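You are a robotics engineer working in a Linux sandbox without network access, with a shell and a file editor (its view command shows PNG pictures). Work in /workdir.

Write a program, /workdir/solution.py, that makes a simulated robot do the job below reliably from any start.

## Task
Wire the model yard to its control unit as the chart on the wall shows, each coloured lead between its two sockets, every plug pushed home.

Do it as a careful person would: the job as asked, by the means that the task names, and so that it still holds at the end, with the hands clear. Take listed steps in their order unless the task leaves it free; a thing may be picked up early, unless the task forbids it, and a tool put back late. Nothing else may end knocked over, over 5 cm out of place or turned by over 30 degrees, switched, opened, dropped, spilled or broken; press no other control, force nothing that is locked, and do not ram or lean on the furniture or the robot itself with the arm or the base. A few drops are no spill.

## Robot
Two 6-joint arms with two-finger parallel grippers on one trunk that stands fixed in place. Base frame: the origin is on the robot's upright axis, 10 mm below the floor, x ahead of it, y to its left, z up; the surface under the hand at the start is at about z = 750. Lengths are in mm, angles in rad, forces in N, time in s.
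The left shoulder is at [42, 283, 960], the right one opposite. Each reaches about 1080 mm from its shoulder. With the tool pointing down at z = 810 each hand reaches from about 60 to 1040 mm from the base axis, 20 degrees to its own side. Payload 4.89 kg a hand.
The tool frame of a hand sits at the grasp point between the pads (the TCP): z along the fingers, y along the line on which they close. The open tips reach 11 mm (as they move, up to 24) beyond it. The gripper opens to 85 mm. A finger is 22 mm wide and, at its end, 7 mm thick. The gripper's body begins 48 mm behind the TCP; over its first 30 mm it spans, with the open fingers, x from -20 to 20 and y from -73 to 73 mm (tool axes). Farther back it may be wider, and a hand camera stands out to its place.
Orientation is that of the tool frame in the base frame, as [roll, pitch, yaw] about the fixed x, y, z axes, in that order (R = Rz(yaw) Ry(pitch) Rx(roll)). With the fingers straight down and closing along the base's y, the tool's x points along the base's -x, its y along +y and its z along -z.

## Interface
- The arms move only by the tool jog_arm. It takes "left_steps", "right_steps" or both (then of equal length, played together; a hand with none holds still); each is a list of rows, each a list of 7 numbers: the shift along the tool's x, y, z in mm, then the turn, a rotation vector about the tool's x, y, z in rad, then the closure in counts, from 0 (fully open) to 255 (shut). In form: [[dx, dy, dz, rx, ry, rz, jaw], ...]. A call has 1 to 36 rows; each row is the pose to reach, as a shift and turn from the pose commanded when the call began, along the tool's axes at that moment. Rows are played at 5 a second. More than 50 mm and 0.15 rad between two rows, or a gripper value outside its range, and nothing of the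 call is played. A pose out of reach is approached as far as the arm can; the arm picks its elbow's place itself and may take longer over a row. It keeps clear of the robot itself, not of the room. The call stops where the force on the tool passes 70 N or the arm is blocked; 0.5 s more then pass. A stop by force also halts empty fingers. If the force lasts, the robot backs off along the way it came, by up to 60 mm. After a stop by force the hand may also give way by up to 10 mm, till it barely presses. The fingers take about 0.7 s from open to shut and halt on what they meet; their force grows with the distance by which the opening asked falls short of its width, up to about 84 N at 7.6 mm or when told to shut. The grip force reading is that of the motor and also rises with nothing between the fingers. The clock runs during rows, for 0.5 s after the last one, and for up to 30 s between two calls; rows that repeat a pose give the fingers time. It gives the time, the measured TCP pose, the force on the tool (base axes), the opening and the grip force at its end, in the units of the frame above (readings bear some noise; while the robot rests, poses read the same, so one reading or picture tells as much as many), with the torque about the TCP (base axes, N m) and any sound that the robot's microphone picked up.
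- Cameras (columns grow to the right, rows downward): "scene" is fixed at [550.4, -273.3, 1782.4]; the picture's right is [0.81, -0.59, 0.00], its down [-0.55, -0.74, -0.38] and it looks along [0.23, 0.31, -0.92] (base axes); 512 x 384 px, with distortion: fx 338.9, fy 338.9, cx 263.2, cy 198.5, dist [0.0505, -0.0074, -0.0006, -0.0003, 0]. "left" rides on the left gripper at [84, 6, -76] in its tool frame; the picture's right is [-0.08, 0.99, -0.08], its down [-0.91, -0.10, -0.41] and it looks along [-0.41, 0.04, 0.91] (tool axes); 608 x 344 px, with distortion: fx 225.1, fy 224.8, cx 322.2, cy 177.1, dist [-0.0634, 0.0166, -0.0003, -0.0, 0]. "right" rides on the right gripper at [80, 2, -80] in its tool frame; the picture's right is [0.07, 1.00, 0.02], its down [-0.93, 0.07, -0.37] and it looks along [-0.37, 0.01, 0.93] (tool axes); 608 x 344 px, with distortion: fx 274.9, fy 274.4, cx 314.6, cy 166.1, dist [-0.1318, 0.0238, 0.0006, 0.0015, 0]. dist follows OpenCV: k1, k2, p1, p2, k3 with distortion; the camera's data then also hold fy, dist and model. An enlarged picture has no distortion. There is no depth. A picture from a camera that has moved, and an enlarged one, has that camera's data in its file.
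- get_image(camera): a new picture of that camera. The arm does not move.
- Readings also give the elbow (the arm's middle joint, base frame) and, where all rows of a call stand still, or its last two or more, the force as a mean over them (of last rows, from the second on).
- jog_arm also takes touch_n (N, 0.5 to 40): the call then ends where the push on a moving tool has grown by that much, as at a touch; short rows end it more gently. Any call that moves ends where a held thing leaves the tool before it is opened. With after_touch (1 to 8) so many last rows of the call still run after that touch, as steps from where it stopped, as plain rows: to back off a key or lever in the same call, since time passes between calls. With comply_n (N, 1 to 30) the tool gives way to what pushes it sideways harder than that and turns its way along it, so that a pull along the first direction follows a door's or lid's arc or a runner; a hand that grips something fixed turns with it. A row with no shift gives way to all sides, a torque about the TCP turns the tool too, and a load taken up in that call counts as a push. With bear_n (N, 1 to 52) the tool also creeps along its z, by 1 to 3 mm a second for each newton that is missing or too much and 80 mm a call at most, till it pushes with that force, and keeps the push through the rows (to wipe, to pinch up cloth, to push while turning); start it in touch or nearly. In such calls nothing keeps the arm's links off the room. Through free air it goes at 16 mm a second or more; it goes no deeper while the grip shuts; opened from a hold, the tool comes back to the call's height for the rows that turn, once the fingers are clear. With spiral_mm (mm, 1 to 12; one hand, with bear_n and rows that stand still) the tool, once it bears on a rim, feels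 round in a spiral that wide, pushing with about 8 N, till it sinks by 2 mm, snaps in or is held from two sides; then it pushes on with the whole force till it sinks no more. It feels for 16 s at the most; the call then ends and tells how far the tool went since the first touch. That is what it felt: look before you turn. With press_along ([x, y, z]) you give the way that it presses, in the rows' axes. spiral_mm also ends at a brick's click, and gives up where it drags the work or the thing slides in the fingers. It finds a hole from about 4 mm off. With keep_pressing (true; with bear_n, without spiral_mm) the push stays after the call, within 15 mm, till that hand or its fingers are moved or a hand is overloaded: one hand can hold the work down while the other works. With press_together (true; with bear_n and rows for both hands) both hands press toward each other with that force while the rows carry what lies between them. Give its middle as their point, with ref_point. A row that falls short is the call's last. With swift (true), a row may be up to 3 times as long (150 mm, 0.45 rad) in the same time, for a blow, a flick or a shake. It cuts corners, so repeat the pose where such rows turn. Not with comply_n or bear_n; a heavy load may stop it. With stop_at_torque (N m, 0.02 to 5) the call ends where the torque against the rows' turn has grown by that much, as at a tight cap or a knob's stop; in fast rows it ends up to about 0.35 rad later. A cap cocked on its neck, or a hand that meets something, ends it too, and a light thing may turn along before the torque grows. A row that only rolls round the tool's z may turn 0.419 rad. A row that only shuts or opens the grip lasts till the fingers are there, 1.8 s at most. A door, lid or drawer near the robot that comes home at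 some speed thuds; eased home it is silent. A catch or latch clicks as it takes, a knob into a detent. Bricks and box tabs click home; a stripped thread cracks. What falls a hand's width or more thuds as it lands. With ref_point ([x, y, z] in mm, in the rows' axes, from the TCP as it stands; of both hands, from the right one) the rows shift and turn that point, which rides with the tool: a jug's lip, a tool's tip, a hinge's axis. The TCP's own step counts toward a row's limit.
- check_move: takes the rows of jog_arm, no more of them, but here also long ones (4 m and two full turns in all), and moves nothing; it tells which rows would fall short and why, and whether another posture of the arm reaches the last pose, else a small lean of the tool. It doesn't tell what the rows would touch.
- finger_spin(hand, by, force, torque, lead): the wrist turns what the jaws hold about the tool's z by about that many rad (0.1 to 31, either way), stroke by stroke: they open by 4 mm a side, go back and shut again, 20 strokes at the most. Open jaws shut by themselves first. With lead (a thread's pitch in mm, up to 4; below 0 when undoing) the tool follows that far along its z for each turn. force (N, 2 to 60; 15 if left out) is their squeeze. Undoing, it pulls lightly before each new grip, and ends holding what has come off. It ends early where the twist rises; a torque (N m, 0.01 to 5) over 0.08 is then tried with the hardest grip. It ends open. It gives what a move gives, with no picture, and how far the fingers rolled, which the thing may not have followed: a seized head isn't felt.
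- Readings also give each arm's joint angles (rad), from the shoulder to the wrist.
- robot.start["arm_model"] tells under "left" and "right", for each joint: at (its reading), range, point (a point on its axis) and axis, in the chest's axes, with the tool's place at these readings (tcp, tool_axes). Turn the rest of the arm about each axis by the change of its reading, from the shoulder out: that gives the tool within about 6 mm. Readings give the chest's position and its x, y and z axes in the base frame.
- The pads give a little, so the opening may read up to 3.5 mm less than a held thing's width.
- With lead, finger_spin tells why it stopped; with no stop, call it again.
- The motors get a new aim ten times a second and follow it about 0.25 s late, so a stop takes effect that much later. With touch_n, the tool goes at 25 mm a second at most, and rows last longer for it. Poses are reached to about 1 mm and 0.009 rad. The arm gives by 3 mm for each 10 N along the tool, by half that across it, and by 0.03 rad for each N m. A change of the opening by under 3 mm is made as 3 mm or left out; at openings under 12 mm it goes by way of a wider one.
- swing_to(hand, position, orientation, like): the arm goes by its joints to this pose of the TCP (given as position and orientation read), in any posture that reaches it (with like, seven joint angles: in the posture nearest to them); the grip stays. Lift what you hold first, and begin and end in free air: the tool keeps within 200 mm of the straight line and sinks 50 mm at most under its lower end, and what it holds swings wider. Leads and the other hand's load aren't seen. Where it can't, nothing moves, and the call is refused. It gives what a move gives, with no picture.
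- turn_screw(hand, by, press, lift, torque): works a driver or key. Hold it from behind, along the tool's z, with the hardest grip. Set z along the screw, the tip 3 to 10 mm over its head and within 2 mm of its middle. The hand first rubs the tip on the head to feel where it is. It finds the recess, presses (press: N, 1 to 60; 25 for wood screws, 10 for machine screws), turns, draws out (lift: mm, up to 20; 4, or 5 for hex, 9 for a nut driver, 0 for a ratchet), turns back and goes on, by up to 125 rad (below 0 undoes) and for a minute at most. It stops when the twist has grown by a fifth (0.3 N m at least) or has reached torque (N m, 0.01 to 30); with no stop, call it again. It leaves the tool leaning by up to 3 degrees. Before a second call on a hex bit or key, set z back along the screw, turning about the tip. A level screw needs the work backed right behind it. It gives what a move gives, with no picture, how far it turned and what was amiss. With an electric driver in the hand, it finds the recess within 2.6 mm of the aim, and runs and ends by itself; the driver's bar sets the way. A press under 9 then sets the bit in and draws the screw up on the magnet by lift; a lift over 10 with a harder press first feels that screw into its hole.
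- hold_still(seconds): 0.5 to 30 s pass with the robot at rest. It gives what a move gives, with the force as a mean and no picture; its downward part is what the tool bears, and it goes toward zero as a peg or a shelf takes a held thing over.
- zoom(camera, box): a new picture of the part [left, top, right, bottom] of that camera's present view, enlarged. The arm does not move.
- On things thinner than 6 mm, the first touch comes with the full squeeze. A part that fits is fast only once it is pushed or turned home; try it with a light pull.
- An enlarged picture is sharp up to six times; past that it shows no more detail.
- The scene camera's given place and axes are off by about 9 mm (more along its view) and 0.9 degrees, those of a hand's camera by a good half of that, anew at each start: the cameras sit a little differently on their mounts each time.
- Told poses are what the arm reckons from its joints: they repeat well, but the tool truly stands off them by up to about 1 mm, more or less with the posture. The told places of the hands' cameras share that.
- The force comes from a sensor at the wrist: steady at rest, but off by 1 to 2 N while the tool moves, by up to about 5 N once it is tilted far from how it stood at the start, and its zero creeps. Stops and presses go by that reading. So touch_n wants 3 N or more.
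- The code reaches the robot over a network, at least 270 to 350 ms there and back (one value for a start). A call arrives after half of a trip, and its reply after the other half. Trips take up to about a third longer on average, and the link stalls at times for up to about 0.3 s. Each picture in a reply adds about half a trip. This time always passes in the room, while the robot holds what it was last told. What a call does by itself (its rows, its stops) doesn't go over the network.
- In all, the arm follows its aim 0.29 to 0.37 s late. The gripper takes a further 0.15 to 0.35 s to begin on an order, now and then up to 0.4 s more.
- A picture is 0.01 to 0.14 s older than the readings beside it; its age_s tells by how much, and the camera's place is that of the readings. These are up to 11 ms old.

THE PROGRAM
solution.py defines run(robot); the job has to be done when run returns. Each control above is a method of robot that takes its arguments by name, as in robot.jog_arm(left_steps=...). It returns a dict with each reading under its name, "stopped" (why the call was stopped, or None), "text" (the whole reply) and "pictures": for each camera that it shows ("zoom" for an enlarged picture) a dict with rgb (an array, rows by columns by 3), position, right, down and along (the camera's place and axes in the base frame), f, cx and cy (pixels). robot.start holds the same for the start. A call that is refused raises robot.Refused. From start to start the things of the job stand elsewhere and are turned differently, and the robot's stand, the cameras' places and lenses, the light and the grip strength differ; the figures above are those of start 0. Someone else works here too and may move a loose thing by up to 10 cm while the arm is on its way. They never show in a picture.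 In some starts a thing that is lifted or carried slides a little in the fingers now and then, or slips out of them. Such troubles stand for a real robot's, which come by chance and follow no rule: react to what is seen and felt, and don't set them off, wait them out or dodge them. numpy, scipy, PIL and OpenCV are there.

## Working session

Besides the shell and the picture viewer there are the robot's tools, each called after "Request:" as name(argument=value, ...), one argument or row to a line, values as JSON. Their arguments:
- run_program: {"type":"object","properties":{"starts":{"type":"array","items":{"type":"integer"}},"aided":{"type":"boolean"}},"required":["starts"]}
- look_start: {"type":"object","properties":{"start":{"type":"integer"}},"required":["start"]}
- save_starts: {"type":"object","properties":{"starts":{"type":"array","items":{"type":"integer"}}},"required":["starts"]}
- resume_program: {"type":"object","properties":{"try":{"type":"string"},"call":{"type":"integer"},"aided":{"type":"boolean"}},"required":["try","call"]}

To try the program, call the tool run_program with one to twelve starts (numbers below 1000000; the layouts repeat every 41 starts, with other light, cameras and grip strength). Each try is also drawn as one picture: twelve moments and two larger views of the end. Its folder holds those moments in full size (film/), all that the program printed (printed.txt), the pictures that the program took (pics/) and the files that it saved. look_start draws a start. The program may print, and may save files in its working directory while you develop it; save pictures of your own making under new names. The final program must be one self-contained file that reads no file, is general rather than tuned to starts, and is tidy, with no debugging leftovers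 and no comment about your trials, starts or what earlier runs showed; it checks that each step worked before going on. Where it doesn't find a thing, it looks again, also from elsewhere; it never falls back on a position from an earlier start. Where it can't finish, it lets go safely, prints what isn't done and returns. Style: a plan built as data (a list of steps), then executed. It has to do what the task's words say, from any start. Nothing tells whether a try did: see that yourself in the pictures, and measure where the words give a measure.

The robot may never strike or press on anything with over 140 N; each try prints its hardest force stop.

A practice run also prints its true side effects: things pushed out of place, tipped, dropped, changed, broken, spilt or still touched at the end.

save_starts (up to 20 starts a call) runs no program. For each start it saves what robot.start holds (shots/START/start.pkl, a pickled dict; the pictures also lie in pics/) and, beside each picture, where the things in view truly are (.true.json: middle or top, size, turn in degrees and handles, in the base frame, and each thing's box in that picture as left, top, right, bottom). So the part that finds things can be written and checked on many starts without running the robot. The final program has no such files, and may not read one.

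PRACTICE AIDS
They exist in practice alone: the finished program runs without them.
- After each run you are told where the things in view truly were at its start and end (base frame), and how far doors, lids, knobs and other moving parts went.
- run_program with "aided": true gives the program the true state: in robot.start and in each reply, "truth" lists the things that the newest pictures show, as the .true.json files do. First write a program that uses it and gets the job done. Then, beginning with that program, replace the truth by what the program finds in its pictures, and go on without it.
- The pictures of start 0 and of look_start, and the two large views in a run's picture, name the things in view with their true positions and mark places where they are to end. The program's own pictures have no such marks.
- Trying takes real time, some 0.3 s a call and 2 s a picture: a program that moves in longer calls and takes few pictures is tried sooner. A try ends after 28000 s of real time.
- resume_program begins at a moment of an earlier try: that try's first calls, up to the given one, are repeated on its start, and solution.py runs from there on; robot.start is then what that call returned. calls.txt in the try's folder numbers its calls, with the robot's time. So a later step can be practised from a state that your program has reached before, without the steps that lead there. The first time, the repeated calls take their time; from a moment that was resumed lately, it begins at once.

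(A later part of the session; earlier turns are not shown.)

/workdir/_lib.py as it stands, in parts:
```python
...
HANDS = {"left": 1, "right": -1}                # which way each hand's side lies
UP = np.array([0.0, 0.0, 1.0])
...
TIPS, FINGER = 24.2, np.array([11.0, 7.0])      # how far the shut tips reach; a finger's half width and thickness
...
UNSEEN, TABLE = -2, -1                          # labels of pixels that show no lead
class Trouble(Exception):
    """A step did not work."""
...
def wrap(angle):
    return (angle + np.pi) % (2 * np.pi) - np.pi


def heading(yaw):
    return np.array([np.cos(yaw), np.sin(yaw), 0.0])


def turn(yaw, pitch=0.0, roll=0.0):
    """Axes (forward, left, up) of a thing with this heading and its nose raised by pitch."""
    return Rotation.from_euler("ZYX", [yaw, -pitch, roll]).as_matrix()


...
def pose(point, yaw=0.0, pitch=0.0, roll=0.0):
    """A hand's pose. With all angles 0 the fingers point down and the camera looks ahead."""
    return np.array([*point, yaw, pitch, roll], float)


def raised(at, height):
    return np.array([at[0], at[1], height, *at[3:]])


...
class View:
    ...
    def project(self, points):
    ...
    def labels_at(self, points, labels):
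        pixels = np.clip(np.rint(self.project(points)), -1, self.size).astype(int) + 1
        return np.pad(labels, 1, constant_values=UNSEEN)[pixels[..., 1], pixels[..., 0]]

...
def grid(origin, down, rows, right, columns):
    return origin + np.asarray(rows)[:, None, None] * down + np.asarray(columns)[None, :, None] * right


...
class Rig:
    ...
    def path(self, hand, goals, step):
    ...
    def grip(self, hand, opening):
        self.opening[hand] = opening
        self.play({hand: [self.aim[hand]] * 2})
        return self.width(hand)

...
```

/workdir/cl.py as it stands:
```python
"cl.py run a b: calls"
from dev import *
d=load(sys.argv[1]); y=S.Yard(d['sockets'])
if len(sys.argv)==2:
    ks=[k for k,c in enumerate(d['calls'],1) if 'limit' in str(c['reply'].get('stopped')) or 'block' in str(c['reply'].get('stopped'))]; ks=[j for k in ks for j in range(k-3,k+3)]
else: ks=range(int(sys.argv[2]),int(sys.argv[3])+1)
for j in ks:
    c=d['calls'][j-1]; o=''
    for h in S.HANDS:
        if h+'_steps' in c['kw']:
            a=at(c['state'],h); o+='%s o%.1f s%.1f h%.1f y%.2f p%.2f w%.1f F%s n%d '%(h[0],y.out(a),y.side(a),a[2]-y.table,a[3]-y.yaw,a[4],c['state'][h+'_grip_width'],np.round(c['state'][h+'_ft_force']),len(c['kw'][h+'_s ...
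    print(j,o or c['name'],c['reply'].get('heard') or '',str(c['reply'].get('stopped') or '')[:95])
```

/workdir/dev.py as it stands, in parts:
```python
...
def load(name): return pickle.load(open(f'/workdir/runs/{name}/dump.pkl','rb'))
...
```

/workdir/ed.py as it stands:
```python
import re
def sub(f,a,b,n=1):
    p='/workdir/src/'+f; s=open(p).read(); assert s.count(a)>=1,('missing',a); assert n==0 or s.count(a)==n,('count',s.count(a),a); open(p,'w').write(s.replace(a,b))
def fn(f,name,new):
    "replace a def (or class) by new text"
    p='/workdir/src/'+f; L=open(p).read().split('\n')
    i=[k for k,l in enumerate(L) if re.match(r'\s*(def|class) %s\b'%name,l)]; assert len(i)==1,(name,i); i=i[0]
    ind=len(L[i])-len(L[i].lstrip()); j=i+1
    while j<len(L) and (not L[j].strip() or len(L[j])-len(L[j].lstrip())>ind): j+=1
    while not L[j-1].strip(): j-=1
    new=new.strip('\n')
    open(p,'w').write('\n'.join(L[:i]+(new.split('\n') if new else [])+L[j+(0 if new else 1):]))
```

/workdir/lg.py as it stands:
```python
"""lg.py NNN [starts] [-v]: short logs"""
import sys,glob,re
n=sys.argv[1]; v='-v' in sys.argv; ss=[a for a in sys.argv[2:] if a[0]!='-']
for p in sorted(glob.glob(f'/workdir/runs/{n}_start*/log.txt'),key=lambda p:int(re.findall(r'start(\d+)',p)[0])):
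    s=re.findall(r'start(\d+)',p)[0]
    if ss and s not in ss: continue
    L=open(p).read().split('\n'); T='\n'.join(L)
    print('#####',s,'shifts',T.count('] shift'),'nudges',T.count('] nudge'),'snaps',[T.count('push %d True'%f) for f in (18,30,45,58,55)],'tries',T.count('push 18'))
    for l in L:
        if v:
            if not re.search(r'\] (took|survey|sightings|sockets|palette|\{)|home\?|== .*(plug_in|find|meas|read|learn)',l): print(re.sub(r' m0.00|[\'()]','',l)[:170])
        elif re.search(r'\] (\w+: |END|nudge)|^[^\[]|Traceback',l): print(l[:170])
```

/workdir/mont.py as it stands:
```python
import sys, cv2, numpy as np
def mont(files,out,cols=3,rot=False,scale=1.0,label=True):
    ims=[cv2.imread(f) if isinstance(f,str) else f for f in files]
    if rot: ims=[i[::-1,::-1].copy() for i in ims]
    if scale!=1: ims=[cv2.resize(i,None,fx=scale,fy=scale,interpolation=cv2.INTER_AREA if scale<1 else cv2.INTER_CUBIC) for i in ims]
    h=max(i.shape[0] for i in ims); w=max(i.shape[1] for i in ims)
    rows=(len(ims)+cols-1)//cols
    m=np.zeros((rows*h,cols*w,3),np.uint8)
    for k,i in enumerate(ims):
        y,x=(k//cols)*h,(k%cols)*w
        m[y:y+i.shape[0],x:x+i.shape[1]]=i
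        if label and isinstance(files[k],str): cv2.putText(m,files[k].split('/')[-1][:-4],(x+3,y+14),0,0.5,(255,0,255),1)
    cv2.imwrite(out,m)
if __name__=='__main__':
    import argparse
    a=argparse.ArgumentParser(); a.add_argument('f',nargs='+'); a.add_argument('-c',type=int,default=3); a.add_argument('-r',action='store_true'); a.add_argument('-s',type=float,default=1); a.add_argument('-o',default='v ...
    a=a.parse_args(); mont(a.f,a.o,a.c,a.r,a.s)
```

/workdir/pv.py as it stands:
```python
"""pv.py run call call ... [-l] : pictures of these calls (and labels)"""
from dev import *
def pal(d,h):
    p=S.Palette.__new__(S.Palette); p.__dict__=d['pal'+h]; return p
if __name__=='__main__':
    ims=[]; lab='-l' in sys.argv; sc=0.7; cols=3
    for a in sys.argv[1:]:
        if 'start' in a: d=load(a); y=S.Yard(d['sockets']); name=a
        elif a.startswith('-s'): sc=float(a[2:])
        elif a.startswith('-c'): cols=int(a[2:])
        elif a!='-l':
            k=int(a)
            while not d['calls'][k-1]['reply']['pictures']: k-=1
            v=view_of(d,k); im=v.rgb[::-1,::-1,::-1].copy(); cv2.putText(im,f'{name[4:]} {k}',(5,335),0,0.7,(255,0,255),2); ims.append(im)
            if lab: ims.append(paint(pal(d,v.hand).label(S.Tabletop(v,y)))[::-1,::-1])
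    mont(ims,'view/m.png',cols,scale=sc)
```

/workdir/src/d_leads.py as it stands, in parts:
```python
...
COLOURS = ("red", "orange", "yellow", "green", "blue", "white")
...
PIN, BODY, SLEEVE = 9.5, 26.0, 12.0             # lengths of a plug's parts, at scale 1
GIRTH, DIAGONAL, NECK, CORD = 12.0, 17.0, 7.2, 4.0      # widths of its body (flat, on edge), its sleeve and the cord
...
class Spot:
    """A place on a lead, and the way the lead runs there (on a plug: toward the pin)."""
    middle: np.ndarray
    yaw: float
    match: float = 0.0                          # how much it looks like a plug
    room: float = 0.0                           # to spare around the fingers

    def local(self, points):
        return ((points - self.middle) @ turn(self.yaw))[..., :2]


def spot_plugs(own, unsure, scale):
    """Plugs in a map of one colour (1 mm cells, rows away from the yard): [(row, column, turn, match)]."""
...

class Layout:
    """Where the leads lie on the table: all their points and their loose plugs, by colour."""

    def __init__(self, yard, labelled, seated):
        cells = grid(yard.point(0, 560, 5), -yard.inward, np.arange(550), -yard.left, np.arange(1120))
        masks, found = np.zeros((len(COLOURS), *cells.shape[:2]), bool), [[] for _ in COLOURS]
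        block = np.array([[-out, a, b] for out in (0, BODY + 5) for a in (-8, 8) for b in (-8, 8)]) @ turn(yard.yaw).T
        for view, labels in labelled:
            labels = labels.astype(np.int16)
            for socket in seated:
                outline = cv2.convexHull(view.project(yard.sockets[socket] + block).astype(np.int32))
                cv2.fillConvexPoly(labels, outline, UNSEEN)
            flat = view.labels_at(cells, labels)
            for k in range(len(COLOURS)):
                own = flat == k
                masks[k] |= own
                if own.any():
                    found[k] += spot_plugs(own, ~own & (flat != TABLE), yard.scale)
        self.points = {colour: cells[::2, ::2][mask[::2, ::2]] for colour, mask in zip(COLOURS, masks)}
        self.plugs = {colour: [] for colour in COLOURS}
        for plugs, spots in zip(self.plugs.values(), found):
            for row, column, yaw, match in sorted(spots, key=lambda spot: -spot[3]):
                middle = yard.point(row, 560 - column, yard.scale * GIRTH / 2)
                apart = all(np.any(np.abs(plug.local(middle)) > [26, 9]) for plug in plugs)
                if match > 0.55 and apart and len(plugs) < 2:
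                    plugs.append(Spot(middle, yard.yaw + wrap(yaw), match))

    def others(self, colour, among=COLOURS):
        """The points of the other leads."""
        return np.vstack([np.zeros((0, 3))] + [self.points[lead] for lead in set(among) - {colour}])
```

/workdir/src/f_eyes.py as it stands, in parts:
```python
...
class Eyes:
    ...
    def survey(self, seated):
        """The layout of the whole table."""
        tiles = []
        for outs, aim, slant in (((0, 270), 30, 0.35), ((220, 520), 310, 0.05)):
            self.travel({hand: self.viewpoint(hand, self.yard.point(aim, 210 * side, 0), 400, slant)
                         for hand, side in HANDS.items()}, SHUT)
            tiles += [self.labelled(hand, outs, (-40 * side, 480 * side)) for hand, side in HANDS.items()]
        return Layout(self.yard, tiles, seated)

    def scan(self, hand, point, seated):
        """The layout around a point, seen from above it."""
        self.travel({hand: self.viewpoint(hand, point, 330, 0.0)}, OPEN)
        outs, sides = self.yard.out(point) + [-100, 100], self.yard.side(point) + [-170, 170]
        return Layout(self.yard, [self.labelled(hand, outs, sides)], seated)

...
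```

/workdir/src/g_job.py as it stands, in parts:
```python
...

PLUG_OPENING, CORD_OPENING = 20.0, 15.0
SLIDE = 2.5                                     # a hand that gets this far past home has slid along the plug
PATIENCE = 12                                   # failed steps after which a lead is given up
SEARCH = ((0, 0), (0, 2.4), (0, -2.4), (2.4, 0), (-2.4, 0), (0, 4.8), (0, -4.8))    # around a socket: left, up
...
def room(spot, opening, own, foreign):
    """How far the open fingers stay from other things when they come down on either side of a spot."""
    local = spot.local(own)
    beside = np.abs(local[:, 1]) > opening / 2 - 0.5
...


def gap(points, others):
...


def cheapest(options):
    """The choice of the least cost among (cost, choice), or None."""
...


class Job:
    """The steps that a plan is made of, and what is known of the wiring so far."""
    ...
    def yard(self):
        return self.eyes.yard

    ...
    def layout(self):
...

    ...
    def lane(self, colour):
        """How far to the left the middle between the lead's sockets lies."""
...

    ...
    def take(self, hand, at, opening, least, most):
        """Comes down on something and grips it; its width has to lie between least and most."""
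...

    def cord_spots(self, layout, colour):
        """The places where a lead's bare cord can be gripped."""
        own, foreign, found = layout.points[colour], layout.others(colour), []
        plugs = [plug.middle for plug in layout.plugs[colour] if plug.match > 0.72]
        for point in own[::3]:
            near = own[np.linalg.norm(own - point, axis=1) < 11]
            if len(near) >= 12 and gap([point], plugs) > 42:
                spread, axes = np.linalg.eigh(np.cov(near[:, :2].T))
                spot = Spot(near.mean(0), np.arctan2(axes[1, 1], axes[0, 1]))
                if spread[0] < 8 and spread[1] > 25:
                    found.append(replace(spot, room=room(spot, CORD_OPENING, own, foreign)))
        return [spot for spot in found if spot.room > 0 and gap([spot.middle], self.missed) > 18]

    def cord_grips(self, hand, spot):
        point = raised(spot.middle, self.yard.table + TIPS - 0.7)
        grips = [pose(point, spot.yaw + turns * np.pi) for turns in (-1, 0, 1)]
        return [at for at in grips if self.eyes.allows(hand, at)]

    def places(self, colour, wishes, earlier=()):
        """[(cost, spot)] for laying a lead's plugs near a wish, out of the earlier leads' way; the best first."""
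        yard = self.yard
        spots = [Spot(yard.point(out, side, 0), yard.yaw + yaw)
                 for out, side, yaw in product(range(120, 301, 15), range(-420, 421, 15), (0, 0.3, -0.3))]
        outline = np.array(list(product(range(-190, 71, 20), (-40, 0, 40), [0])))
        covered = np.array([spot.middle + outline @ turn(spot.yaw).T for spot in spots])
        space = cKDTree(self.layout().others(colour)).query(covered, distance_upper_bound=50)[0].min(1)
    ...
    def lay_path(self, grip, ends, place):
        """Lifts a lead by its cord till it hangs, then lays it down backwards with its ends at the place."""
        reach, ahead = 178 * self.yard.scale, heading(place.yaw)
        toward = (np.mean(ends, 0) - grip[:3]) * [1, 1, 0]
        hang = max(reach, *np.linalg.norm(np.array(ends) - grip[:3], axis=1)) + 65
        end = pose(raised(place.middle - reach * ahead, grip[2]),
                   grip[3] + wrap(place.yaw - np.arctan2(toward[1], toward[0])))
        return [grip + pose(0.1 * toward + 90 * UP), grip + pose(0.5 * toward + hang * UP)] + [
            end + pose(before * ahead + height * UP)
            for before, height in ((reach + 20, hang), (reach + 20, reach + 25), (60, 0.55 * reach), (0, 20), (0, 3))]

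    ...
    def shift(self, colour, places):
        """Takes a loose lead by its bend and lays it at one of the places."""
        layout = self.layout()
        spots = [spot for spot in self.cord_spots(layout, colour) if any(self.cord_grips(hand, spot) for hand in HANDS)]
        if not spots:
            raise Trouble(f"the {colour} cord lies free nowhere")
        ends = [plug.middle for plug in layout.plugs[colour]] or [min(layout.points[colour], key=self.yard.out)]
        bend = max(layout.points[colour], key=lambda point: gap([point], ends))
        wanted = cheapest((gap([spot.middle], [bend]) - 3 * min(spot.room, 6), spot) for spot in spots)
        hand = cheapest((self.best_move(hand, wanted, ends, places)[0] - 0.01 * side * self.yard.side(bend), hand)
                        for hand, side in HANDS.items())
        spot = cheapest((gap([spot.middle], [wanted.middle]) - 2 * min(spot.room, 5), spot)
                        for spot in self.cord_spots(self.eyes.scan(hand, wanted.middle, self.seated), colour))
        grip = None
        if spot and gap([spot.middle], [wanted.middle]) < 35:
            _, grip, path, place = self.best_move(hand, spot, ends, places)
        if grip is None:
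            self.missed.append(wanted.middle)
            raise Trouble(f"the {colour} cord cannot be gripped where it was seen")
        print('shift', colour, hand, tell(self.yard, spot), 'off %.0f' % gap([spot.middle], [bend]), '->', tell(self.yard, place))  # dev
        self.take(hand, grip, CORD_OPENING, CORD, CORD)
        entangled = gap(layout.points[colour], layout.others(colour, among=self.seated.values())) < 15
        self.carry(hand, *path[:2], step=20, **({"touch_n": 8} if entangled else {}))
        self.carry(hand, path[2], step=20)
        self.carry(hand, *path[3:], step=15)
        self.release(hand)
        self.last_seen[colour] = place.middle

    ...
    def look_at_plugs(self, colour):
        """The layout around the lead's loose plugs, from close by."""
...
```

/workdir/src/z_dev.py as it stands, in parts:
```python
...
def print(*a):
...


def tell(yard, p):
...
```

View /workdir/view/m.png

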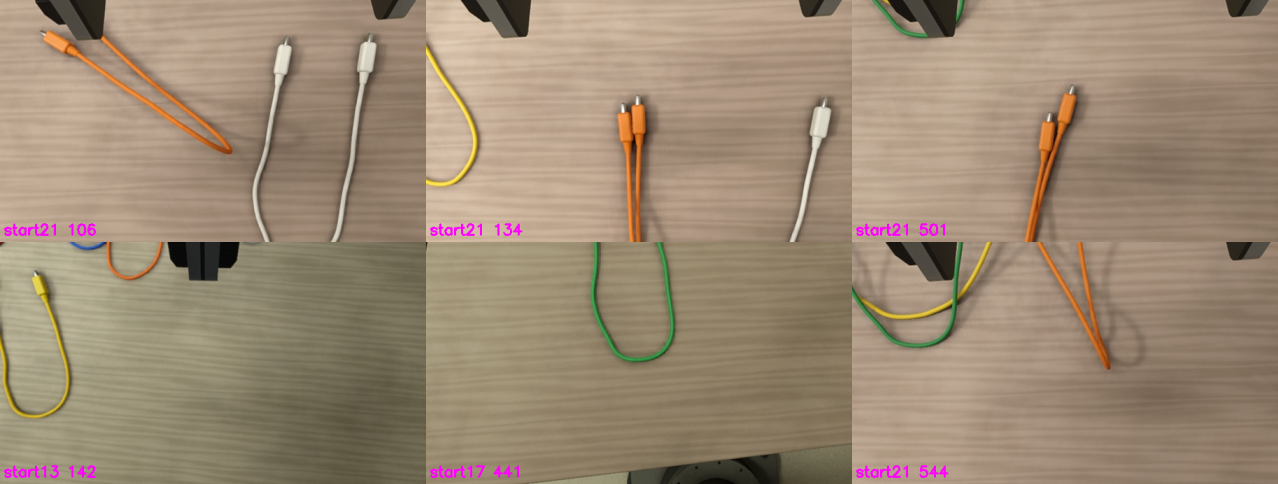

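```bash
cd /workdir && python pv.py 019_start13 108 120 122 136 138 139 019_start17 457 019_start21 158 546 -c3 -s0.7; python lg.py 019 17 -v | cut -c1-200 | grep -E "^\[4[4-9]" | grep -v -E "push|touch short|relaxed"; python cl.py 019_start17 456 462; python lg.py 019 21 -v | cut -c1-200 | grep -E "^\[(4[7-9]|5)[0-9]+" | grep -v -E "push|touch short|relaxed"
```

```text
[441] shift green left o449 s341 a93 off 2 -> o270 s-45 a0
[456] scan green 270 -45 [o267 s-1 a2 m0.96, 2, o265 s-28 a15 m0.95, 2]
[456] plug green right 7 pitch 0.00
[460] plug_in: the fingers came down on something
[460] == 961s layout
[467] PLAN [fetch green, inspect]
[467] == 970s fetch green
[470] shift green right o448 s-40 a84 off 4 -> o285 s-120 a0
[486] scan green 285 -120 [o282 s-127 a11 m0.94, 17, o279 s-85 a2 m0.94, 18]
[486] plug green right 7 pitch 0.00
456 zoom  
457 l o516.0 s447.7 h341.3 y-0.18 p-0.00 w20.3 F[-0. -2. -1.] n15   
458 r o269.3 s-1.4 h48.1 y0.03 p-0.00 w19.5 F[-0.  0.  0.] n15   
459 r o269.9 s-0.6 h48.2 y0.03 p-0.00 w19.5 F[-0.  0.  0.] n1   
460 r o269.8 s-0.6 h29.4 y0.03 p-0.00 w19.5 F[0. 0. 1.] n6   stopped in row 6 (right hand): the force on the tool changed by as much as was asked; the comma
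461 r o269.9 s-1.6 h115.5 y0.03 p-0.00 w19.5 F[ 0.  0. -0.] n4   
462 l o94.4 s243.3 h304.4 y-0.00 p-0.05 w0.0 F[-0. -0.  0.] n13 r o92.1 s-224.5 h283.8 y0.00 p-0.12 w0.0 F[ 0. -0.  1.] n13   
[54] == 91s layout
[471] scan white 237 60 [o208 s138 a82 m0.84, 7]
[474] scan white 208 138 [o207 s138 a83 m0.88, 6]
[474] plug white left 2 pitch 0.00
[492] == 981s fetch orange
[501] scan orange 272 -250 [o260 s-260 a-18 m0.74, 5, o286 s-239 a-3 m0.70, -7]
[501] plug orange right 11 pitch 0.00
[503] plug_in: the fingers came down on something
[503] == 1000s layout
[510] PLAN [fetch orange, inspect]
[510] == 1009s fetch orange
[513] shift orange right o445 s-198 a163 off 15 -> o225 s-270 a0
[527] scan orange 225 -270 [o196 s-275 a0 m0.92, 9, o229 s-259 a4 m0.86, -5]
[527] plug orange right 11 pitch 0.00
[544] scan orange 211 -261 [o183 s-295 a19 m0.72, 18]
[544] plug orange right 8 pitch 0.00
[550] plug_in: the fingers shut on 3.2 mm
[555] == 1098s layout
[561] PLAN [inspect]
[564] scan orange 115 -261 [o63 s-232 a28 m0.66, -10]
[564] nudge orange right o107 s-254 a24 [-60.   0.   0.]
[577] scan orange 122 -243 [o120 s-211 a55 m0.91, -1]
[577] plug orange right 8 pitch 0.00
[595] == 1175s inspect
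```

View /workdir/view/m.png

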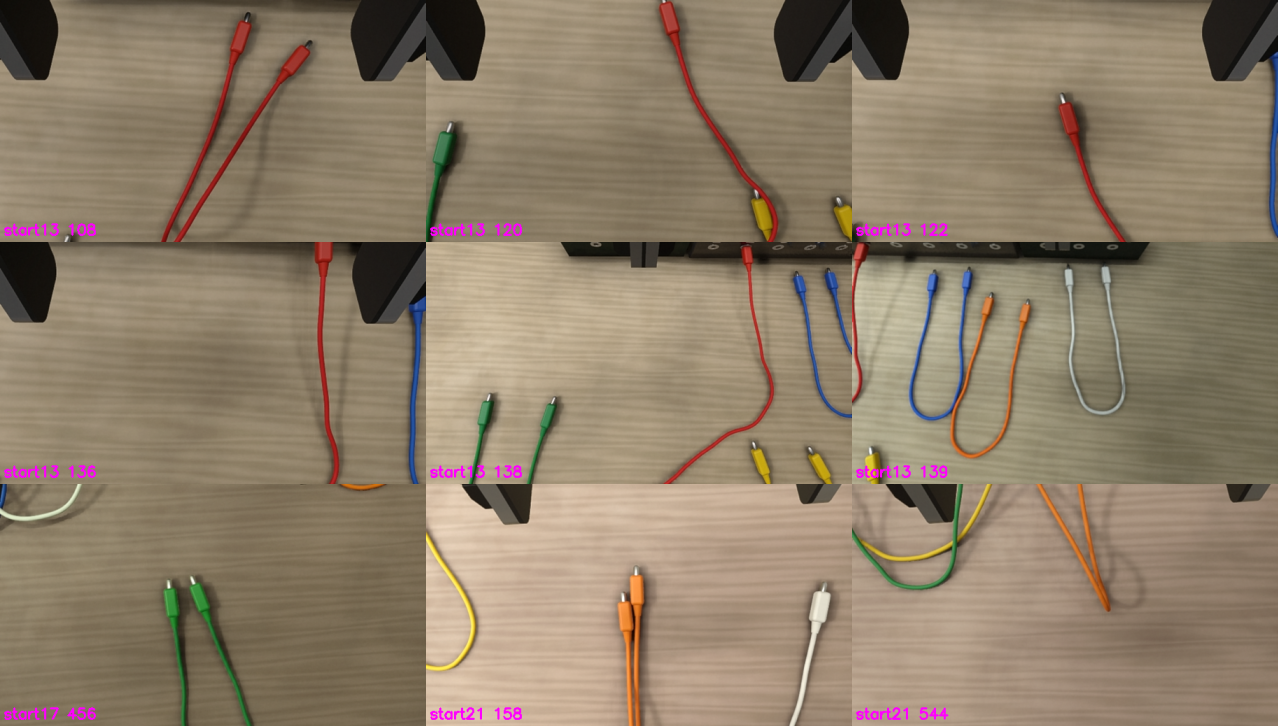

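```bash
cd /workdir && grep -E "^\[(13[6-9]|14[0-9]|15[0-7])\]" runs/019_start13/log.txt | cut -c1-400; python pv.py 019_start13 141 -l -c2 -s1; cat x_lay.py; cat dev.py
```

```text
[136] scan red 102 151 []
[142] survey {'orange': ['o81 s-109 a-8 m0.97', 'o89 s-165 a-9 m0.95'], 'yellow': ['o274 s79 a15 m0.98', 'o282 s6 a22 m0.97'], 'green': ['o212 s418 a-2 m0.90', 'o217 s341 a-14 m0.82'], 'blue': ['o45 s-20 a4 m0.96', 'o39 s-72 a2 m0.95'], 'white': ['o32 s-228 a6 m0.93', 'o28 s-284 a4 m0.83']}
[149] took left [ 0.353  0.311 -0.013  0.001 -0.004 -0.003] 11.7 [-1.1 -2.6  1.5]
[157] plug_in: no red plug lies free
[157] == 320s layout


def exp(self, colour, mode):
    layout = self.keep
    ends = [plug.middle for plug in layout.plugs[colour]]
    bend = max(layout.points[colour], key=lambda point: gap([point], ends))
    hand = "left" if self.yard.side(bend) > -60 else "right"
    spot = cheapest((gap([spot.middle], [bend]) - 2 * min(spot.room, 5), spot)
                    for spot in self.cord_spots(self.eyes.scan(hand, bend, self.seated), colour))
    if spot is None or not self.cord_grips(hand, spot):
        print('skip', colour); return
    grip = min(self.cord_grips(hand, spot), key=lambda at: abs(at[3]))
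    toward = (np.mean(ends, 0) - grip[:3]) * [1, 1, 0]
    yaw = grip[3] + wrap(self.yard.yaw - np.arctan2(toward[1], toward[0]))
    self.take(hand, grip, CORD_OPENING, CORD, CORD)
    inward = self.yard.inward
    if mode == 'drag':
        goal = pose(grip[:3] - 150 * inward, yaw)
        self.carry(hand, grip + pose(25 * UP), goal + pose(25 * UP), goal + pose(3 * UP), step=15)
    else:
        reach = 178 * self.yard.scale
        goal = pose(grip[:3], yaw)
        self.carry(hand, grip + pose(0.1 * toward + 90 * UP), grip + pose(0.5 * toward + (reach + 65) * UP), step=25)
        self.carry(hand, goal + pose((reach + 20) * inward + (reach + 65) * UP), step=25)
        self.carry(hand, goal + pose((reach + 20) * inward + (reach + 25) * UP), goal + pose(60 * inward + 0.55 * reach * UP), goal + pose(20 * UP), goal + pose(3 * UP), step=15)
    self.release(hand)


def sv(self):
    self.keep = self.layout()


Job.exp, Job.sv = exp, sv
import pickle, numpy as np, cv2, os, sys, time, types
from mont import mont
np.set_printoptions(precision=2,suppress=True,linewidth=220)
S=types.ModuleType('S'); sys.modules['S']=S
_src=''.join(open('/workdir/src/'+f).read() for f in sorted(os.listdir('/workdir/src')) if f[0] in 'abcdefgh' and f.endswith('.py'))
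open('/workdir/_lib.py','w').write(_src)
S.DUMP={}
exec(compile(_src,'/workdir/_lib.py','exec'),S.__dict__)
PAL=np.array([[60,60,60],[0,0,0],[0,0,255],[0,140,255],[0,255,255],[0,200,0],[255,80,0],[255,255,255]],np.uint8)
def paint(l): return PAL[l+2]
def load(name): return pickle.load(open(f'/workdir/runs/{name}/dump.pkl','rb'))
def at(state,h):
    from scipy.spatial.transform import Rotation
    return S.pose(state[h+'_position'],*S.angles_of(Rotation.from_euler('xyz',state[h+'_orientation']).as_matrix()@S.FINGERS_DOWN))
def view_of(d,k):
    "k: call number (1-based) or a shot"
    if not isinstance(k,int): k=[i+1 for i,c in enumerate(d['calls']) if any(p is k for p in c['reply'].get('pictures',{}).values())][0]
    c=d['calls'][k-1]; h=c['kw']['camera']; shot=list(c['reply']['pictures'].values())[0]
    if isinstance(shot['rgb'],bytes): shot=dict(shot,rgb=cv2.imdecode(np.frombuffer(shot['rgb'],np.uint8),1))
    v=S.View(shot,d['fix'][h]).hide_fingers(at(c['state'],h),c['state'][h+'_grip_width']); v.hand=h; v.truth=c['reply'].get('truth'); return v
```

View /workdir/view/m.png

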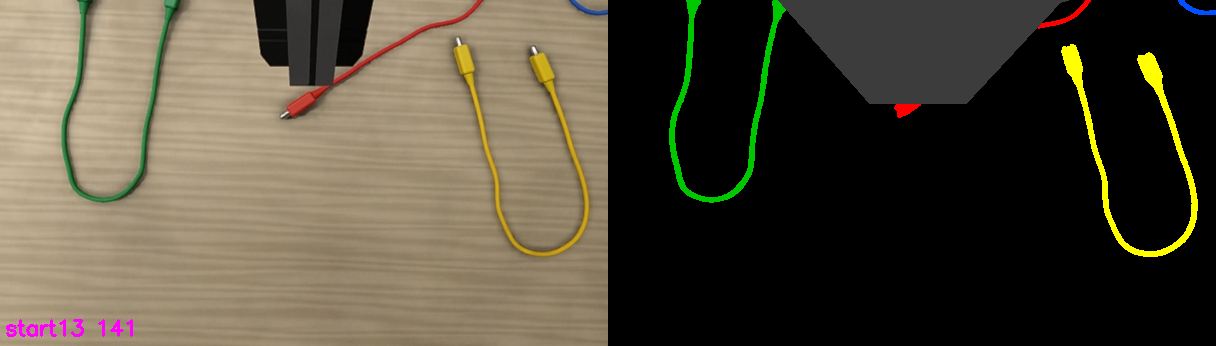

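```bash
cd /workdir && mkdir -p old/v019 && cp src/*.py old/v019/ && cat > /tmp/e1.py <<'EOF'
import sys; sys.path.insert(0,'/workdir')
from ed import *
sub('f_eyes.py','(((0, 270), 30, 0.35), ((220, 520), 310, 0.05))','(((0, 270), 30, 0.35), ((130, 420), 190, 0.05), ((250, 540), 310, 0.05))')
fn('d_leads.py','Layout','''
class Layout:
    """Where the leads lie on the table: all their points and their loose plugs, by colour."""

    def __init__(self, yard, labelled, seated):
        cells = grid(yard.point(0, 560, 5), -yard.inward, np.arange(550), -yard.left, np.arange(1120))
        merged, nearest = np.full(cells.shape[:2], UNSEEN), np.full(cells.shape[:2], np.inf)
        block = np.array([[-out, a, b] for out in (0, BODY + 5) for a in (-8, 8) for b in (-8, 8)]) @ turn(yard.yaw).T
        found = [[] for _ in COLOURS]
        for view, labels in labelled:
            labels = labels.astype(np.int16)
            for socket in seated:
                outline = cv2.convexHull(view.project(yard.sockets[socket] + block).astype(np.int32))
                cv2.fillConvexPoly(labels, outline, UNSEEN)
            flat, distance = view.labels_at(cells, labels), np.linalg.norm(cells - view.origin, axis=2)
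            nearer = (flat != UNSEEN) & (distance < nearest)
            merged[nearer], nearest[nearer] = flat[nearer], distance[nearer]
            for k in np.unique(flat[flat > TABLE]):
                found[k] += spot_plugs(flat == k, (flat != k) & (flat != TABLE), yard.scale)
        self.points = {colour: cells[::2, ::2][merged[::2, ::2] == k] for k, colour in enumerate(COLOURS)}
        self.plugs = {colour: [] for colour in COLOURS}
        for plugs, spots in zip(self.plugs.values(), found):
            for row, column, yaw, match in sorted(spots, key=lambda spot: -spot[3]):
                middle = yard.point(row, 560 - column, yard.scale * GIRTH / 2)
                apart = all(np.any(np.abs(plug.local(middle)) > [26, 9]) for plug in plugs)
                if match > 0.55 and apart and len(plugs) < 2:
                    plugs.append(Spot(middle, yard.yaw + wrap(yaw), match))

    def others(self, colour, among=COLOURS):
        """The points of the other leads."""
        return np.vstack([np.zeros((0, 3))] + [self.points[lead] for lead in set(among) - {colour}])
''')
sub('d_leads.py','''    room: float = 0.0                           # to spare around the fingers
''','''    opening: float = 0.0                        # of the fingers that come down around it
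    room: float = 0.0                           # to spare around these
''')
fn('g_job.py','cord_spots','''
    def cord_spots(self, layout, colour):
        """The places where a lead's bare cord can be gripped."""
        own, foreign, found = layout.points[colour], layout.others(colour), []
        plugs = [plug.middle for plug in layout.plugs[colour] if plug.match > 0.72]
        for point in own[::3]:
            near = own[np.linalg.norm(own - point, axis=1) < 11]
            if len(near) >= 12 and gap([point], plugs) > 42:
                spread, axes = np.linalg.eigh(np.cov(near[:, :2].T))
                spot = Spot(near.mean(0), np.arctan2(axes[1, 1], axes[0, 1]), opening=CORD_OPENING)
                if spread[0] < 8 and spread[1] > 25:
                    found.append(replace(spot, room=room(spot, spot.opening, own, foreign)))
        return [spot for spot in found if spot.room > 0 and gap([spot.middle], self.missed) > 18]

    def fold(self, layout, colour, bend):
        """The place for gripping a bend that is narrow from above, as it stands on edge; [] if it is not."""
        own = layout.points[colour]
        near = own[np.linalg.norm(own - bend, axis=1) < 45]
        way = near.mean(0) - bend
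        spot = Spot(bend + FOLD[0] * heading(np.arctan2(way[1], way[0])), np.arctan2(way[1], way[0]))
        width = 2 * np.abs(spot.local(near)[:, 1]).max()
        spot = replace(spot, opening=width + 12, room=room(spot, width + 12, own, layout.others(colour)))
        print('  fold', colour, tell(self.yard, spot), 'width %.0f room %.0f' % (width, spot.room))  # dev
        return [spot] if width < 28 and spot.room > 0 and gap([spot.middle], self.missed) > 18 else []
''')
sub('g_job.py','''        toward = (np.mean(ends, 0) - grip[:3]) * [1, 1, 0]
''','''        toward = (np.mean(ends, 0) - grip[:3]) * [1, 1, 0]
        across = grip[3] + np.copysign(np.pi / 2, toward @ heading(grip[3] + np.pi / 2))
''')
sub('g_job.py','''        end = pose(raised(place.middle - reach * ahead, grip[2]),
                   grip[3] + wrap(place.yaw - np.arctan2(toward[1], toward[0])))
''','''        end = pose(raised(place.middle - reach * ahead, self.yard.table + TIPS), grip[3] + wrap(place.yaw - across))
''')
sub('g_job.py','(0, 20), (0, 3))]','(0, 20), (0, 2.3))]')
sub('g_job.py','''        spots = [spot for spot in self.cord_spots(layout, colour) if any(self.cord_grips(hand, spot) for hand in HANDS)]
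        if not spots:
            raise Trouble(f"the {colour} cord lies free nowhere")
        ends = [plug.middle for plug in layout.plugs[colour]] or [min(layout.points[colour], key=self.yard.out)]
        bend = max(layout.points[colour], key=lambda point: gap([point], ends))
''','''        ends = [plug.middle for plug in layout.plugs[colour]] or [min(layout.points[colour], key=self.yard.out)]
        bend = max(layout.points[colour], key=lambda point: gap([point], ends))
        spots = [spot for spot in self.cord_spots(layout, colour) + self.fold(layout, colour, bend)
                 if any(self.cord_grips(hand, spot) for hand in HANDS)]
        if not spots:
            raise Trouble(f"the {colour} cord lies free nowhere")
''')
sub('g_job.py','''        spot = cheapest((gap([spot.middle], [wanted.middle]) - 2 * min(spot.room, 5), spot)
                        for spot in self.cord_spots(self.eyes.scan(hand, wanted.middle, self.seated), colour))
''','''        seen = self.eyes.scan(hand, wanted.middle, self.seated)
        tip = max(seen.points[colour], key=lambda point: gap([point], ends))
        spot = cheapest((gap([spot.middle], [wanted.middle]) - 2 * min(spot.room, 5), spot)
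                        for spot in self.fold(seen, colour, tip) or self.cord_spots(seen, colour))
''')
sub('g_job.py','gap([spot.middle], [wanted.middle]) < 35','gap([spot.middle], [wanted.middle]) < 60')
sub('g_job.py','''        self.take(hand, grip, CORD_OPENING, CORD, CORD)
        entangled''','''        self.take(hand, grip + pose(FOLD[1] * (spot.opening != CORD_OPENING) * UP), spot.opening, CORD, 2 * CORD)
        entangled''')
sub('g_job.py','PLUG_OPENING, CORD_OPENING = 20.0, 15.0\n','PLUG_OPENING, CORD_OPENING = 20.0, 15.0\nFOLD = (9, 0)\n')
EOF
python /tmp/e1.py && cat > x_t1.py <<'EOF'


def force_shift(self, colour):
    self.layout()
    self.shift(colour, self.places(colour, [self.yard.point(190, self.lane(colour), 0)]))
    self.look_at_plugs(colour)
    self.layout()


Job.force_shift = force_shift
EOF
python - <<'EOF'
import json
from dev import *
T=[('019_start12',203,'red'),('019_start12',571,'red'),('019_start21',97,'orange'),('019_start21',162,'orange'),('019_start13',99,'red'),('019_start12',54,'blue'),('019_start12',158,'yellow')]
out=[]
for n,c,col in T:
    d=load(n)
    while d['calls'][c-1]['name']!='jog_arm': c-=1
    out.append([n,c,[['force_shift',col]]])
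print(out); json.dump(out,open('resume.json','w'))
EOF
sh mk.sh x_t1.py x_res.py
```

```text
[['019_start12', 203, [['force_shift', 'red']]], ['019_start12', 569, [['force_shift', 'red']]], ['019_start21', 97, [['force_shift', 'orange']]], ['019_start21', 161, [['force_shift', 'orange']]], ['019_start13', 99, [['force_shift', 'red']]], ['019_start12', 52, [['force_shift', 'blue']]], ['019_start12', 158, [['force_shift', 'yellow']]]]
1354 solution.py
```

Request:
resume_program(
  try="019_start12",
  call=203,
  aided=true,
)

```text
start 12: the program ran to its end; ended at 1897 s after 740 calls; force stops 3, the hardest at 93 N; side effects: none; picture: runs/020_start12/film.png
truly, at the start (base frame, mm): green lead middle [643.0, 119.0, 745.0]; green plug middle [752.0, 149.0, 748.0], turned -89.0 degrees; green plug middle [753.0, 93.0, 748.0], turned -89.0 degrees; red lead middle [731.0, -53.0, 746.0]; red plug middle [825.0, 12.0, 748.0], turned -69.0 degrees; red plug middle [842.0, -40.0, 748.0], turned -70.0 degrees; yellow lead middle [710.0, -91.0, 745.0]; yellow plug middle [824.0, -120.0, 748.0], turned -114.0 degrees; yellow plug middle [790.0, -162.0, 748.0], turned -117.0 degrees; blue lead middle [624.0, -274.0, 747.0]; blue plug middle [724.0, -234.0, 748.0], turned -84.0 degrees; blue plug middle [741.0, -292.0, 748.0], turned -93.0 degrees; orange lead middle [614.0, -294.0, 745.0]; orange plug middle [722.0, -335.0, 748.0], turned -119.0 degrees; orange plug middle [686.0, -376.0, 748.0], turned -124.0 degrees; white lead middle [643.0, -415.0, 744.0]
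truly, at the end (base frame, mm): green lead middle [717.0, -306.0, 766.0]; green plug middle [833.0, -270.0, 785.0], turned -103.0 degrees; green plug middle [807.0, -388.0, 785.0], turned -104.0 degrees; red lead middle [822.0, -2.0, 767.0]; red plug middle [868.0, -130.0, 785.0], turned -104.0 degrees; red plug middle [922.0, 80.0, 785.0], turned -104.0 degrees; yellow lead middle [729.0, -310.0, 768.0]; yellow plug middle [844.0, -224.0, 785.0], turned -102.0 degrees; yellow plug middle [795.0, -435.0, 785.0], turned -104.0 degrees; blue lead middle [793.0, -2.0, 764.0]; blue plug middle [911.0, 33.0, 785.0], turned -104.0 degrees; blue plug middle [879.0, -83.0, 785.0], turned -104.0 degrees; orange lead middle [723.0, -367.0, 782.0]; orange plug middle [820.0, -317.0, 786.0], turned -103.0 degrees; orange plug middle [781.0, -480.0, 785.0], turned -106.0 degrees; white lead middle [778.0, -80.0, 765.0]
```

Request:
resume_program(
  try="019_start21",
  call=97,
  aided=true,
)

```text
start 21: the program ran to its end; ended at 1363 s after 606 calls; force stops 0; side effects: none; picture: runs/021_start21/film.png
truly, at the start (base frame, mm): green lead middle [597.0, 118.0, 743.0]; green plug middle [704.0, 151.0, 746.0], turned -87.0 degrees; green plug middle [707.0, 95.0, 746.0], turned -87.0 degrees; red lead middle [696.0, 70.0, 742.0]; red plug middle [812.0, 75.0, 746.0], turned -132.0 degrees; red plug middle [775.0, 33.0, 746.0], turned -132.0 degrees; yellow lead middle [662.0, -125.0, 744.0]; yellow plug middle [772.0, -84.0, 746.0], turned -81.0 degrees; yellow plug middle [766.0, -132.0, 746.0], turned -77.0 degrees; blue lead middle [615.0, -200.0, 744.0]; blue plug middle [716.0, -191.0, 746.0], turned -108.0 degrees; blue plug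 middle [726.0, -243.0, 746.0], turned -99.0 degrees; orange lead middle [535.0, -305.0, 744.0]; orange plug middle [639.0, -259.0, 746.0], turned -77.0 degrees; orange plug middle [647.0, -314.0, 746.0], turned -80.0 degrees; white lead middle [538.0, -380.0, 743.0]
truly, at the end (base frame, mm): green lead middle [693.0, -270.0, 762.0]; green plug middle [805.0, -231.0, 782.0], turned -100.0 degrees; green plug middle [788.0, -348.0, 783.0], turned -102.0 degrees; red lead middle [761.0, 15.0, 761.0]; red plug middle [872.0, 119.0, 782.0], turned -100.0 degrees; red plug middle [830.0, -91.0, 782.0], turned -100.0 degrees; yellow lead middle [703.0, -274.0, 762.0]; yellow plug middle [813.0, -185.0, 782.0], turned -99.0 degrees; yellow plug middle [779.0, -395.0, 783.0], turned -102.0 degrees; blue lead middle [748.0, 34.0, 761.0]; blue plug middle [864.0, 72.0, 782.0], turned -100.0 degrees; blue plug middle [838.0, -44.0, 782.0], turned -100.0 degrees; orange lead middle [699.0, -350.0, 763.0]; orange plug middle [771.0, -442.0, 782.0], turned -101.0 degrees; orange plug middle [796.0, -278.0, 782.0], turned -100.0 degrees; white lead middle [738.0, -36.0, 763.0]
```

Request:
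resume_program(
  try="019_start21",
  call=161,
  aided=true,
)

```text
start 21: the program ran to its end; ended at 1315 s after 532 calls; force stops 0; side effects: none; picture: runs/022_start21/film.png
truly, at the start (base frame, mm): green lead middle [597.0, 118.0, 743.0]; green plug middle [704.0, 151.0, 746.0], turned -87.0 degrees; green plug middle [707.0, 95.0, 746.0], turned -87.0 degrees; red lead middle [696.0, 70.0, 742.0]; red plug middle [812.0, 75.0, 746.0], turned -132.0 degrees; red plug middle [775.0, 33.0, 746.0], turned -132.0 degrees; yellow lead middle [662.0, -125.0, 744.0]; yellow plug middle [772.0, -84.0, 746.0], turned -81.0 degrees; yellow plug middle [766.0, -132.0, 746.0], turned -77.0 degrees; blue lead middle [615.0, -200.0, 744.0]; blue plug middle [716.0, -191.0, 746.0], turned -108.0 degrees; blue plug middle [726.0, -243.0, 746.0], turned -99.0 degrees; orange lead middle [535.0, -305.0, 744.0]; orange plug middle [639.0, -259.0, 746.0], turned -77.0 degrees; orange plug middle [647.0, -314.0, 746.0], turned -80.0 degrees; white lead middle [538.0, -380.0, 743.0]
truly, at the end (base frame, mm): green lead middle [691.0, -270.0, 775.0]; green plug middle [805.0, -231.0, 782.0], turned -100.0 degrees; green plug middle [788.0, -349.0, 782.0], turned -100.0 degrees; red lead middle [761.0, 15.0, 761.0]; red plug middle [871.0, 119.0, 782.0], turned -100.0 degrees; red plug middle [830.0, -91.0, 782.0], turned -101.0 degrees; yellow lead middle [700.0, -274.0, 773.0]; yellow plug middle [813.0, -185.0, 782.0], turned -99.0 degrees; yellow plug middle [779.0, -395.0, 782.0], turned -101.0 degrees; blue lead middle [748.0, 34.0, 760.0]; blue plug middle [864.0, 72.0, 782.0], turned -100.0 degrees; blue plug middle [838.0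, -44.0, 782.0], turned -100.0 degrees; orange lead middle [688.0, -334.0, 767.0]; orange plug middle [796.0, -278.0, 782.0], turned -16.0 degrees; orange plug middle [771.0, -442.0, 782.0], turned -14.0 degrees; white lead middle [738.0, -37.0, 762.0]
```

Request:
resume_program(
  try="019_start13",
  call=99,
  aided=true,
)

```text
start 13: the program ran to its end; ended at 1205 s after 504 calls; force stops 0; side effects: none; picture: runs/023_start13/film.png
truly, at the start (base frame, mm): green lead middle [528.0, 217.0, 748.0]; green plug middle [630.0, 266.0, 751.0], turned -79.0 degrees; green plug middle [641.0, 210.0, 751.0], turned -78.0 degrees; red lead middle [616.0, 167.0, 748.0]; red plug middle [728.0, 151.0, 751.0], turned -113.0 degrees; red plug middle [707.0, 99.0, 751.0], turned -113.0 degrees; yellow lead middle [550.0, -11.0, 748.0]; yellow plug middle [661.0, 51.0, 751.0], turned -67.0 degrees; yellow plug middle [649.0, -25.0, 751.0], turned -73.0 degrees; blue lead middle [609.0, -87.0, 748.0]; blue plug middle [715.0, -57.0, 751.0], turned -86.0 degrees; blue plug middle [721.0, -109.0, 751.0], turned -89.0 degrees; orange lead middle [570.0, -157.0, 748.0]; orange plug middle [682.0, -146.0, 751.0], turned -99.0 degrees; orange plug middle [673.0, -201.0, 751.0], turned -99.0 degrees; white lead middle [624.0, -302.0, 748.0]
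truly, at the end (base frame, mm): green lead middle [644.0, -169.0, 767.0]; green plug middle [748.0, -108.0, 787.0], turned -90.0 degrees; green plug middle [751.0, -228.0, 787.0], turned -90.0 degrees; red lead middle [654.0, 145.0, 766.0]; red plug middle [750.0, 252.0, 788.0], turned -90.0 degrees; red plug middle [747.0, 36.0, 787.0], turned -91.0 degrees; yellow lead middle [655.0, -168.0, 768.0]; yellow plug middle [747.0, -60.0, 787.0], turned -89.0 degrees; yellow plug middle [752.0, -276.0, 787.0], turned -90.0 degrees; blue lead middle [643.0, 147.0, 766.0]; blue plug middle [750.0, 204.0, 787.0], turned -90.0 degrees; blue plug middle [746.0, 84.0, 787.0], turned -90.0 degrees; orange lead middle [649.0, -241.0, 765.0]; orange plug middle [748.0, -156.0, 787.0], turned -89.0 degrees; orange plug middle [752.0, -324.0, 787.0], turned -90.0 degrees; white lead middle [647.0, 72.0, 768.0]
```

```bash
cd /workdir && cat mk.sh && cat resume.json && echo && tail -5 solution.py && ls runs/020_start12 && for n in 020 021 022 023; do python lg.py $n; done; head -30 runs/020_start12/log.txt | cut -c1-220
```

```text
cd /workdir; cat src/[a-h]*.py src/z_dev.py $1 > solution.py; python -m py_compile solution.py && (python -m pyflakes solution.py 2>/dev/null; wc -l solution.py)
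[["019_start12", 203, [["force_shift", "red"]]], ["019_start12", 569, [["force_shift", "red"]]], ["019_start21", 97, [["force_shift", "orange"]]], ["019_start21", 161, [["force_shift", "orange"]]], ["019_start13", 99, [["force_shift", "red"]]], ["019_start12", 52, [["force_shift", "blue"]]], ["019_start12", 158, [["force_shift", "yellow"]]]]
    self.look_at_plugs(colour)
    self.layout()


Job.force_shift = force_shift
calls.txt
dump.pkl
film
film.png
log.txt
pics
printed.txt
solution.py
##### 12 shifts 16 nudges 2 snaps [0, 0, 5, 5, 0] tries 15
[74] fetch: the lead slipped out of the fingers
[99] fetch: the hand was stopped in row 12 (right hand): the force on the tool passed its limit at 89 N (the readings are from after the stop); the commanded pose is now 
[124] fetch: the hand was stopped in row 8 (right hand): the force on the tool passed its limit at 93 N (the readings are from after the stop); the commanded pose is now 
[147] set_aside: the fingers shut on 0.0 mm
[171] set_aside: the lead slipped out of the fingers
[194] set_aside: the fingers shut on 0.0 mm
[227] nudge yellow right o326 s-152 a12 m0.00 [ 17.5   -30.311   0.   ]
[308] nudge red left o288 s138 a-18 m0.00 [17.5   30.311  0.   ]
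[619] fetch: the hand was stopped in row 7 (right hand): the force on the tool changed by as much as was asked; the commanded pose now lies on the row's line, as far alon
[641] fetch: the hand was stopped in row 4 (right hand): the force on the tool changed by as much as was asked; the commanded pose now lies on the row's line, as far alon
[658] fetch: the orange cord cannot be gripped where it was seen
[676] fetch: the fingers shut on 0.0 mm
[700] fetch: the hand was stopped in row 10 (right hand): the force on the tool changed by as much as was asked; the commanded pose now lies on the row's line, as far alo
[724] fetch: the fingers shut on 0.0 mm
[740] END 1896.9 10 True Counter({None: 730, 'snap': 10})
##### 21 shifts 6 nudges 2 snaps [7, 6, 0, 0, 0] tries 17
[112] nudge orange right o77 s-117 a-13 m0.00 [-51.962 -30.      0.   ]
[519] inspect: the fingers shut on 0.0 mm
[536] nudge orange right o80 s-206 a72 m0.00 [-17.5    30.311   0.   ]
[606] END 1362.5 12 True Counter({None: 592, 'snap': 13, 'pop': 1})
##### 21 shifts 6 nudges 1 snaps [7, 5, 0, 0, 0] tries 13
[70] nudge orange right o315 s-192 a-1 m0.00 [-51.962 -30.      0.   ]
[83] plug_in: no orange plug lies free
[139] plug_in: the fingers shut on 3.2 mm
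[532] END 1315.2 12 True Counter({None: 520, 'snap': 12})
##### 13 shifts 7 nudges 0 snaps [0, 4, 8, 0, 0] tries 12
[504] END 1205.0 12 True Counter({None: 492, 'snap': 12})
[2] PLAN ['find_yard', 'measure_sockets', 'read_chart', 'learn_colours']
[2] == 414s find_yard
[7] == 418s measure_sockets
[37] sightings [5 5 5 8 7 8 9 8 0 5 5 0] [4, 7, 4, 6, 5, 5, 8, 2, 4, 2, 4, 4, 5, 5]
[37] sockets 14 0.9653294057476977 [-0.095  0.007  0.131  0.045  0.062  0.117  0.094  0.048  0.001 -0.045 -0.137 -0.228]
[37] == 471s read_chart
[49] {'blue': (1, 3), 'red': (0, 4), 'white': (2, 5), 'yellow': (6, 10), 'green': (7, 9), 'orange': (8, 11)}
[49] == 498s learn_colours
[52] palette right [  21.   42.   84.  170. -105.] [123. 122.  91.] [[155, 62, 50], [204, 122, 57], [231, 220, 48], [28, 73, 33], [72, 127, 232], [252, 270, 269]] [1278  613  889  693 1065 1521]
[56] palette left [  22.   40.   85.  171. -106.] [124. 117.  86.] [[153, 56, 43], [203, 114, 51], [257, 234, 57], [30, 72, 32], [76, 122, 213], [248, 253, 252]] [1083  774  641  693  730 1964]
[56] == 511s layout
[65] survey {'red': ['o92 s195 a72 m0.97', 'o56 s160 a58 m0.96'], 'orange': ['o15 s-109 a4 m0.61', 'o15 s-296 a-3 m0.60'], 'yellow': ['o321 s-78 a23 m0.98', 'o342 s-114 a6 m0.97'], 'green': ['o278 s368 a1 m0.96', 'o279 s
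[65] PLAN ['fetch orange', 'fetch yellow', 'fetch red', 'fetch blue', 'fetch green', 'fetch white', 'inspect']
[65] == 522s fetch orange
[65]   fold orange o167 s-202 a-3 m0.00 width 82 room 3
[68]   fold orange o167 s-201 a4 m0.00 width 86 room -3
[68] shift orange right o174 s-202 a90 m0.00 off 2 -> o195 s-210 a0 m0.00
[73] took right [-0.017  0.355  0.37  -0.005  0.002 -0.002] 3.2 [0.5 0.7 0.1]
[74] fetch: the lead slipped out of the fingers
[80] == 565s layout
[89] survey {'red': ['o92 s195 a72 m0.97', 'o56 s160 a58 m0.96'], 'orange': ['o14 s-107 a8 m0.60'], 'yellow': ['o321 s-78 a23 m0.97', 'o342 s-114 a6 m0.96'], 'green': ['o279 s368 a1 m0.96', 'o279 s297 a5 m0.95'], 'blue':
[89] PLAN ['fetch orange', 'fetch yellow', 'fetch red', 'fetch blue', 'fetch green', 'fetch white', 'inspect']
[89] == 576s fetch orange
[89]   fold orange o172 s-222 a46 m0.00 width 88 room -7
[92]   fold orange o176 s-211 a30 m0.00 width 84 room -4
[92] shift orange right o173 s-226 a130 m0.00 off 5 -> o195 s-210 a0 m0.00
[98] took right [ 0.302  0.458  0.37  -0.001  0.002 -0.002] 1.5 [0.3 0.1 0.3]
[99] fetch: the hand was stopped in row 12 (right hand): the force on the tool passed its limit at 89 N (the readings are from after the stop); the commanded pose is now the measured one
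[105] == 615s layout
[114] survey {'red': ['o92 s195 a72 m0.97', 'o55 s160 a58 m0.96'], 'orange': ['o14 s-107 a9 m0.62'], 'yellow': ['o322 s-79 a23 m0.98', 'o343 s-114 a6 m0.97'], 'green': ['o278 s368 a1 m0.96', 'o278 s297 a5 m0.93'], 'blue'
```

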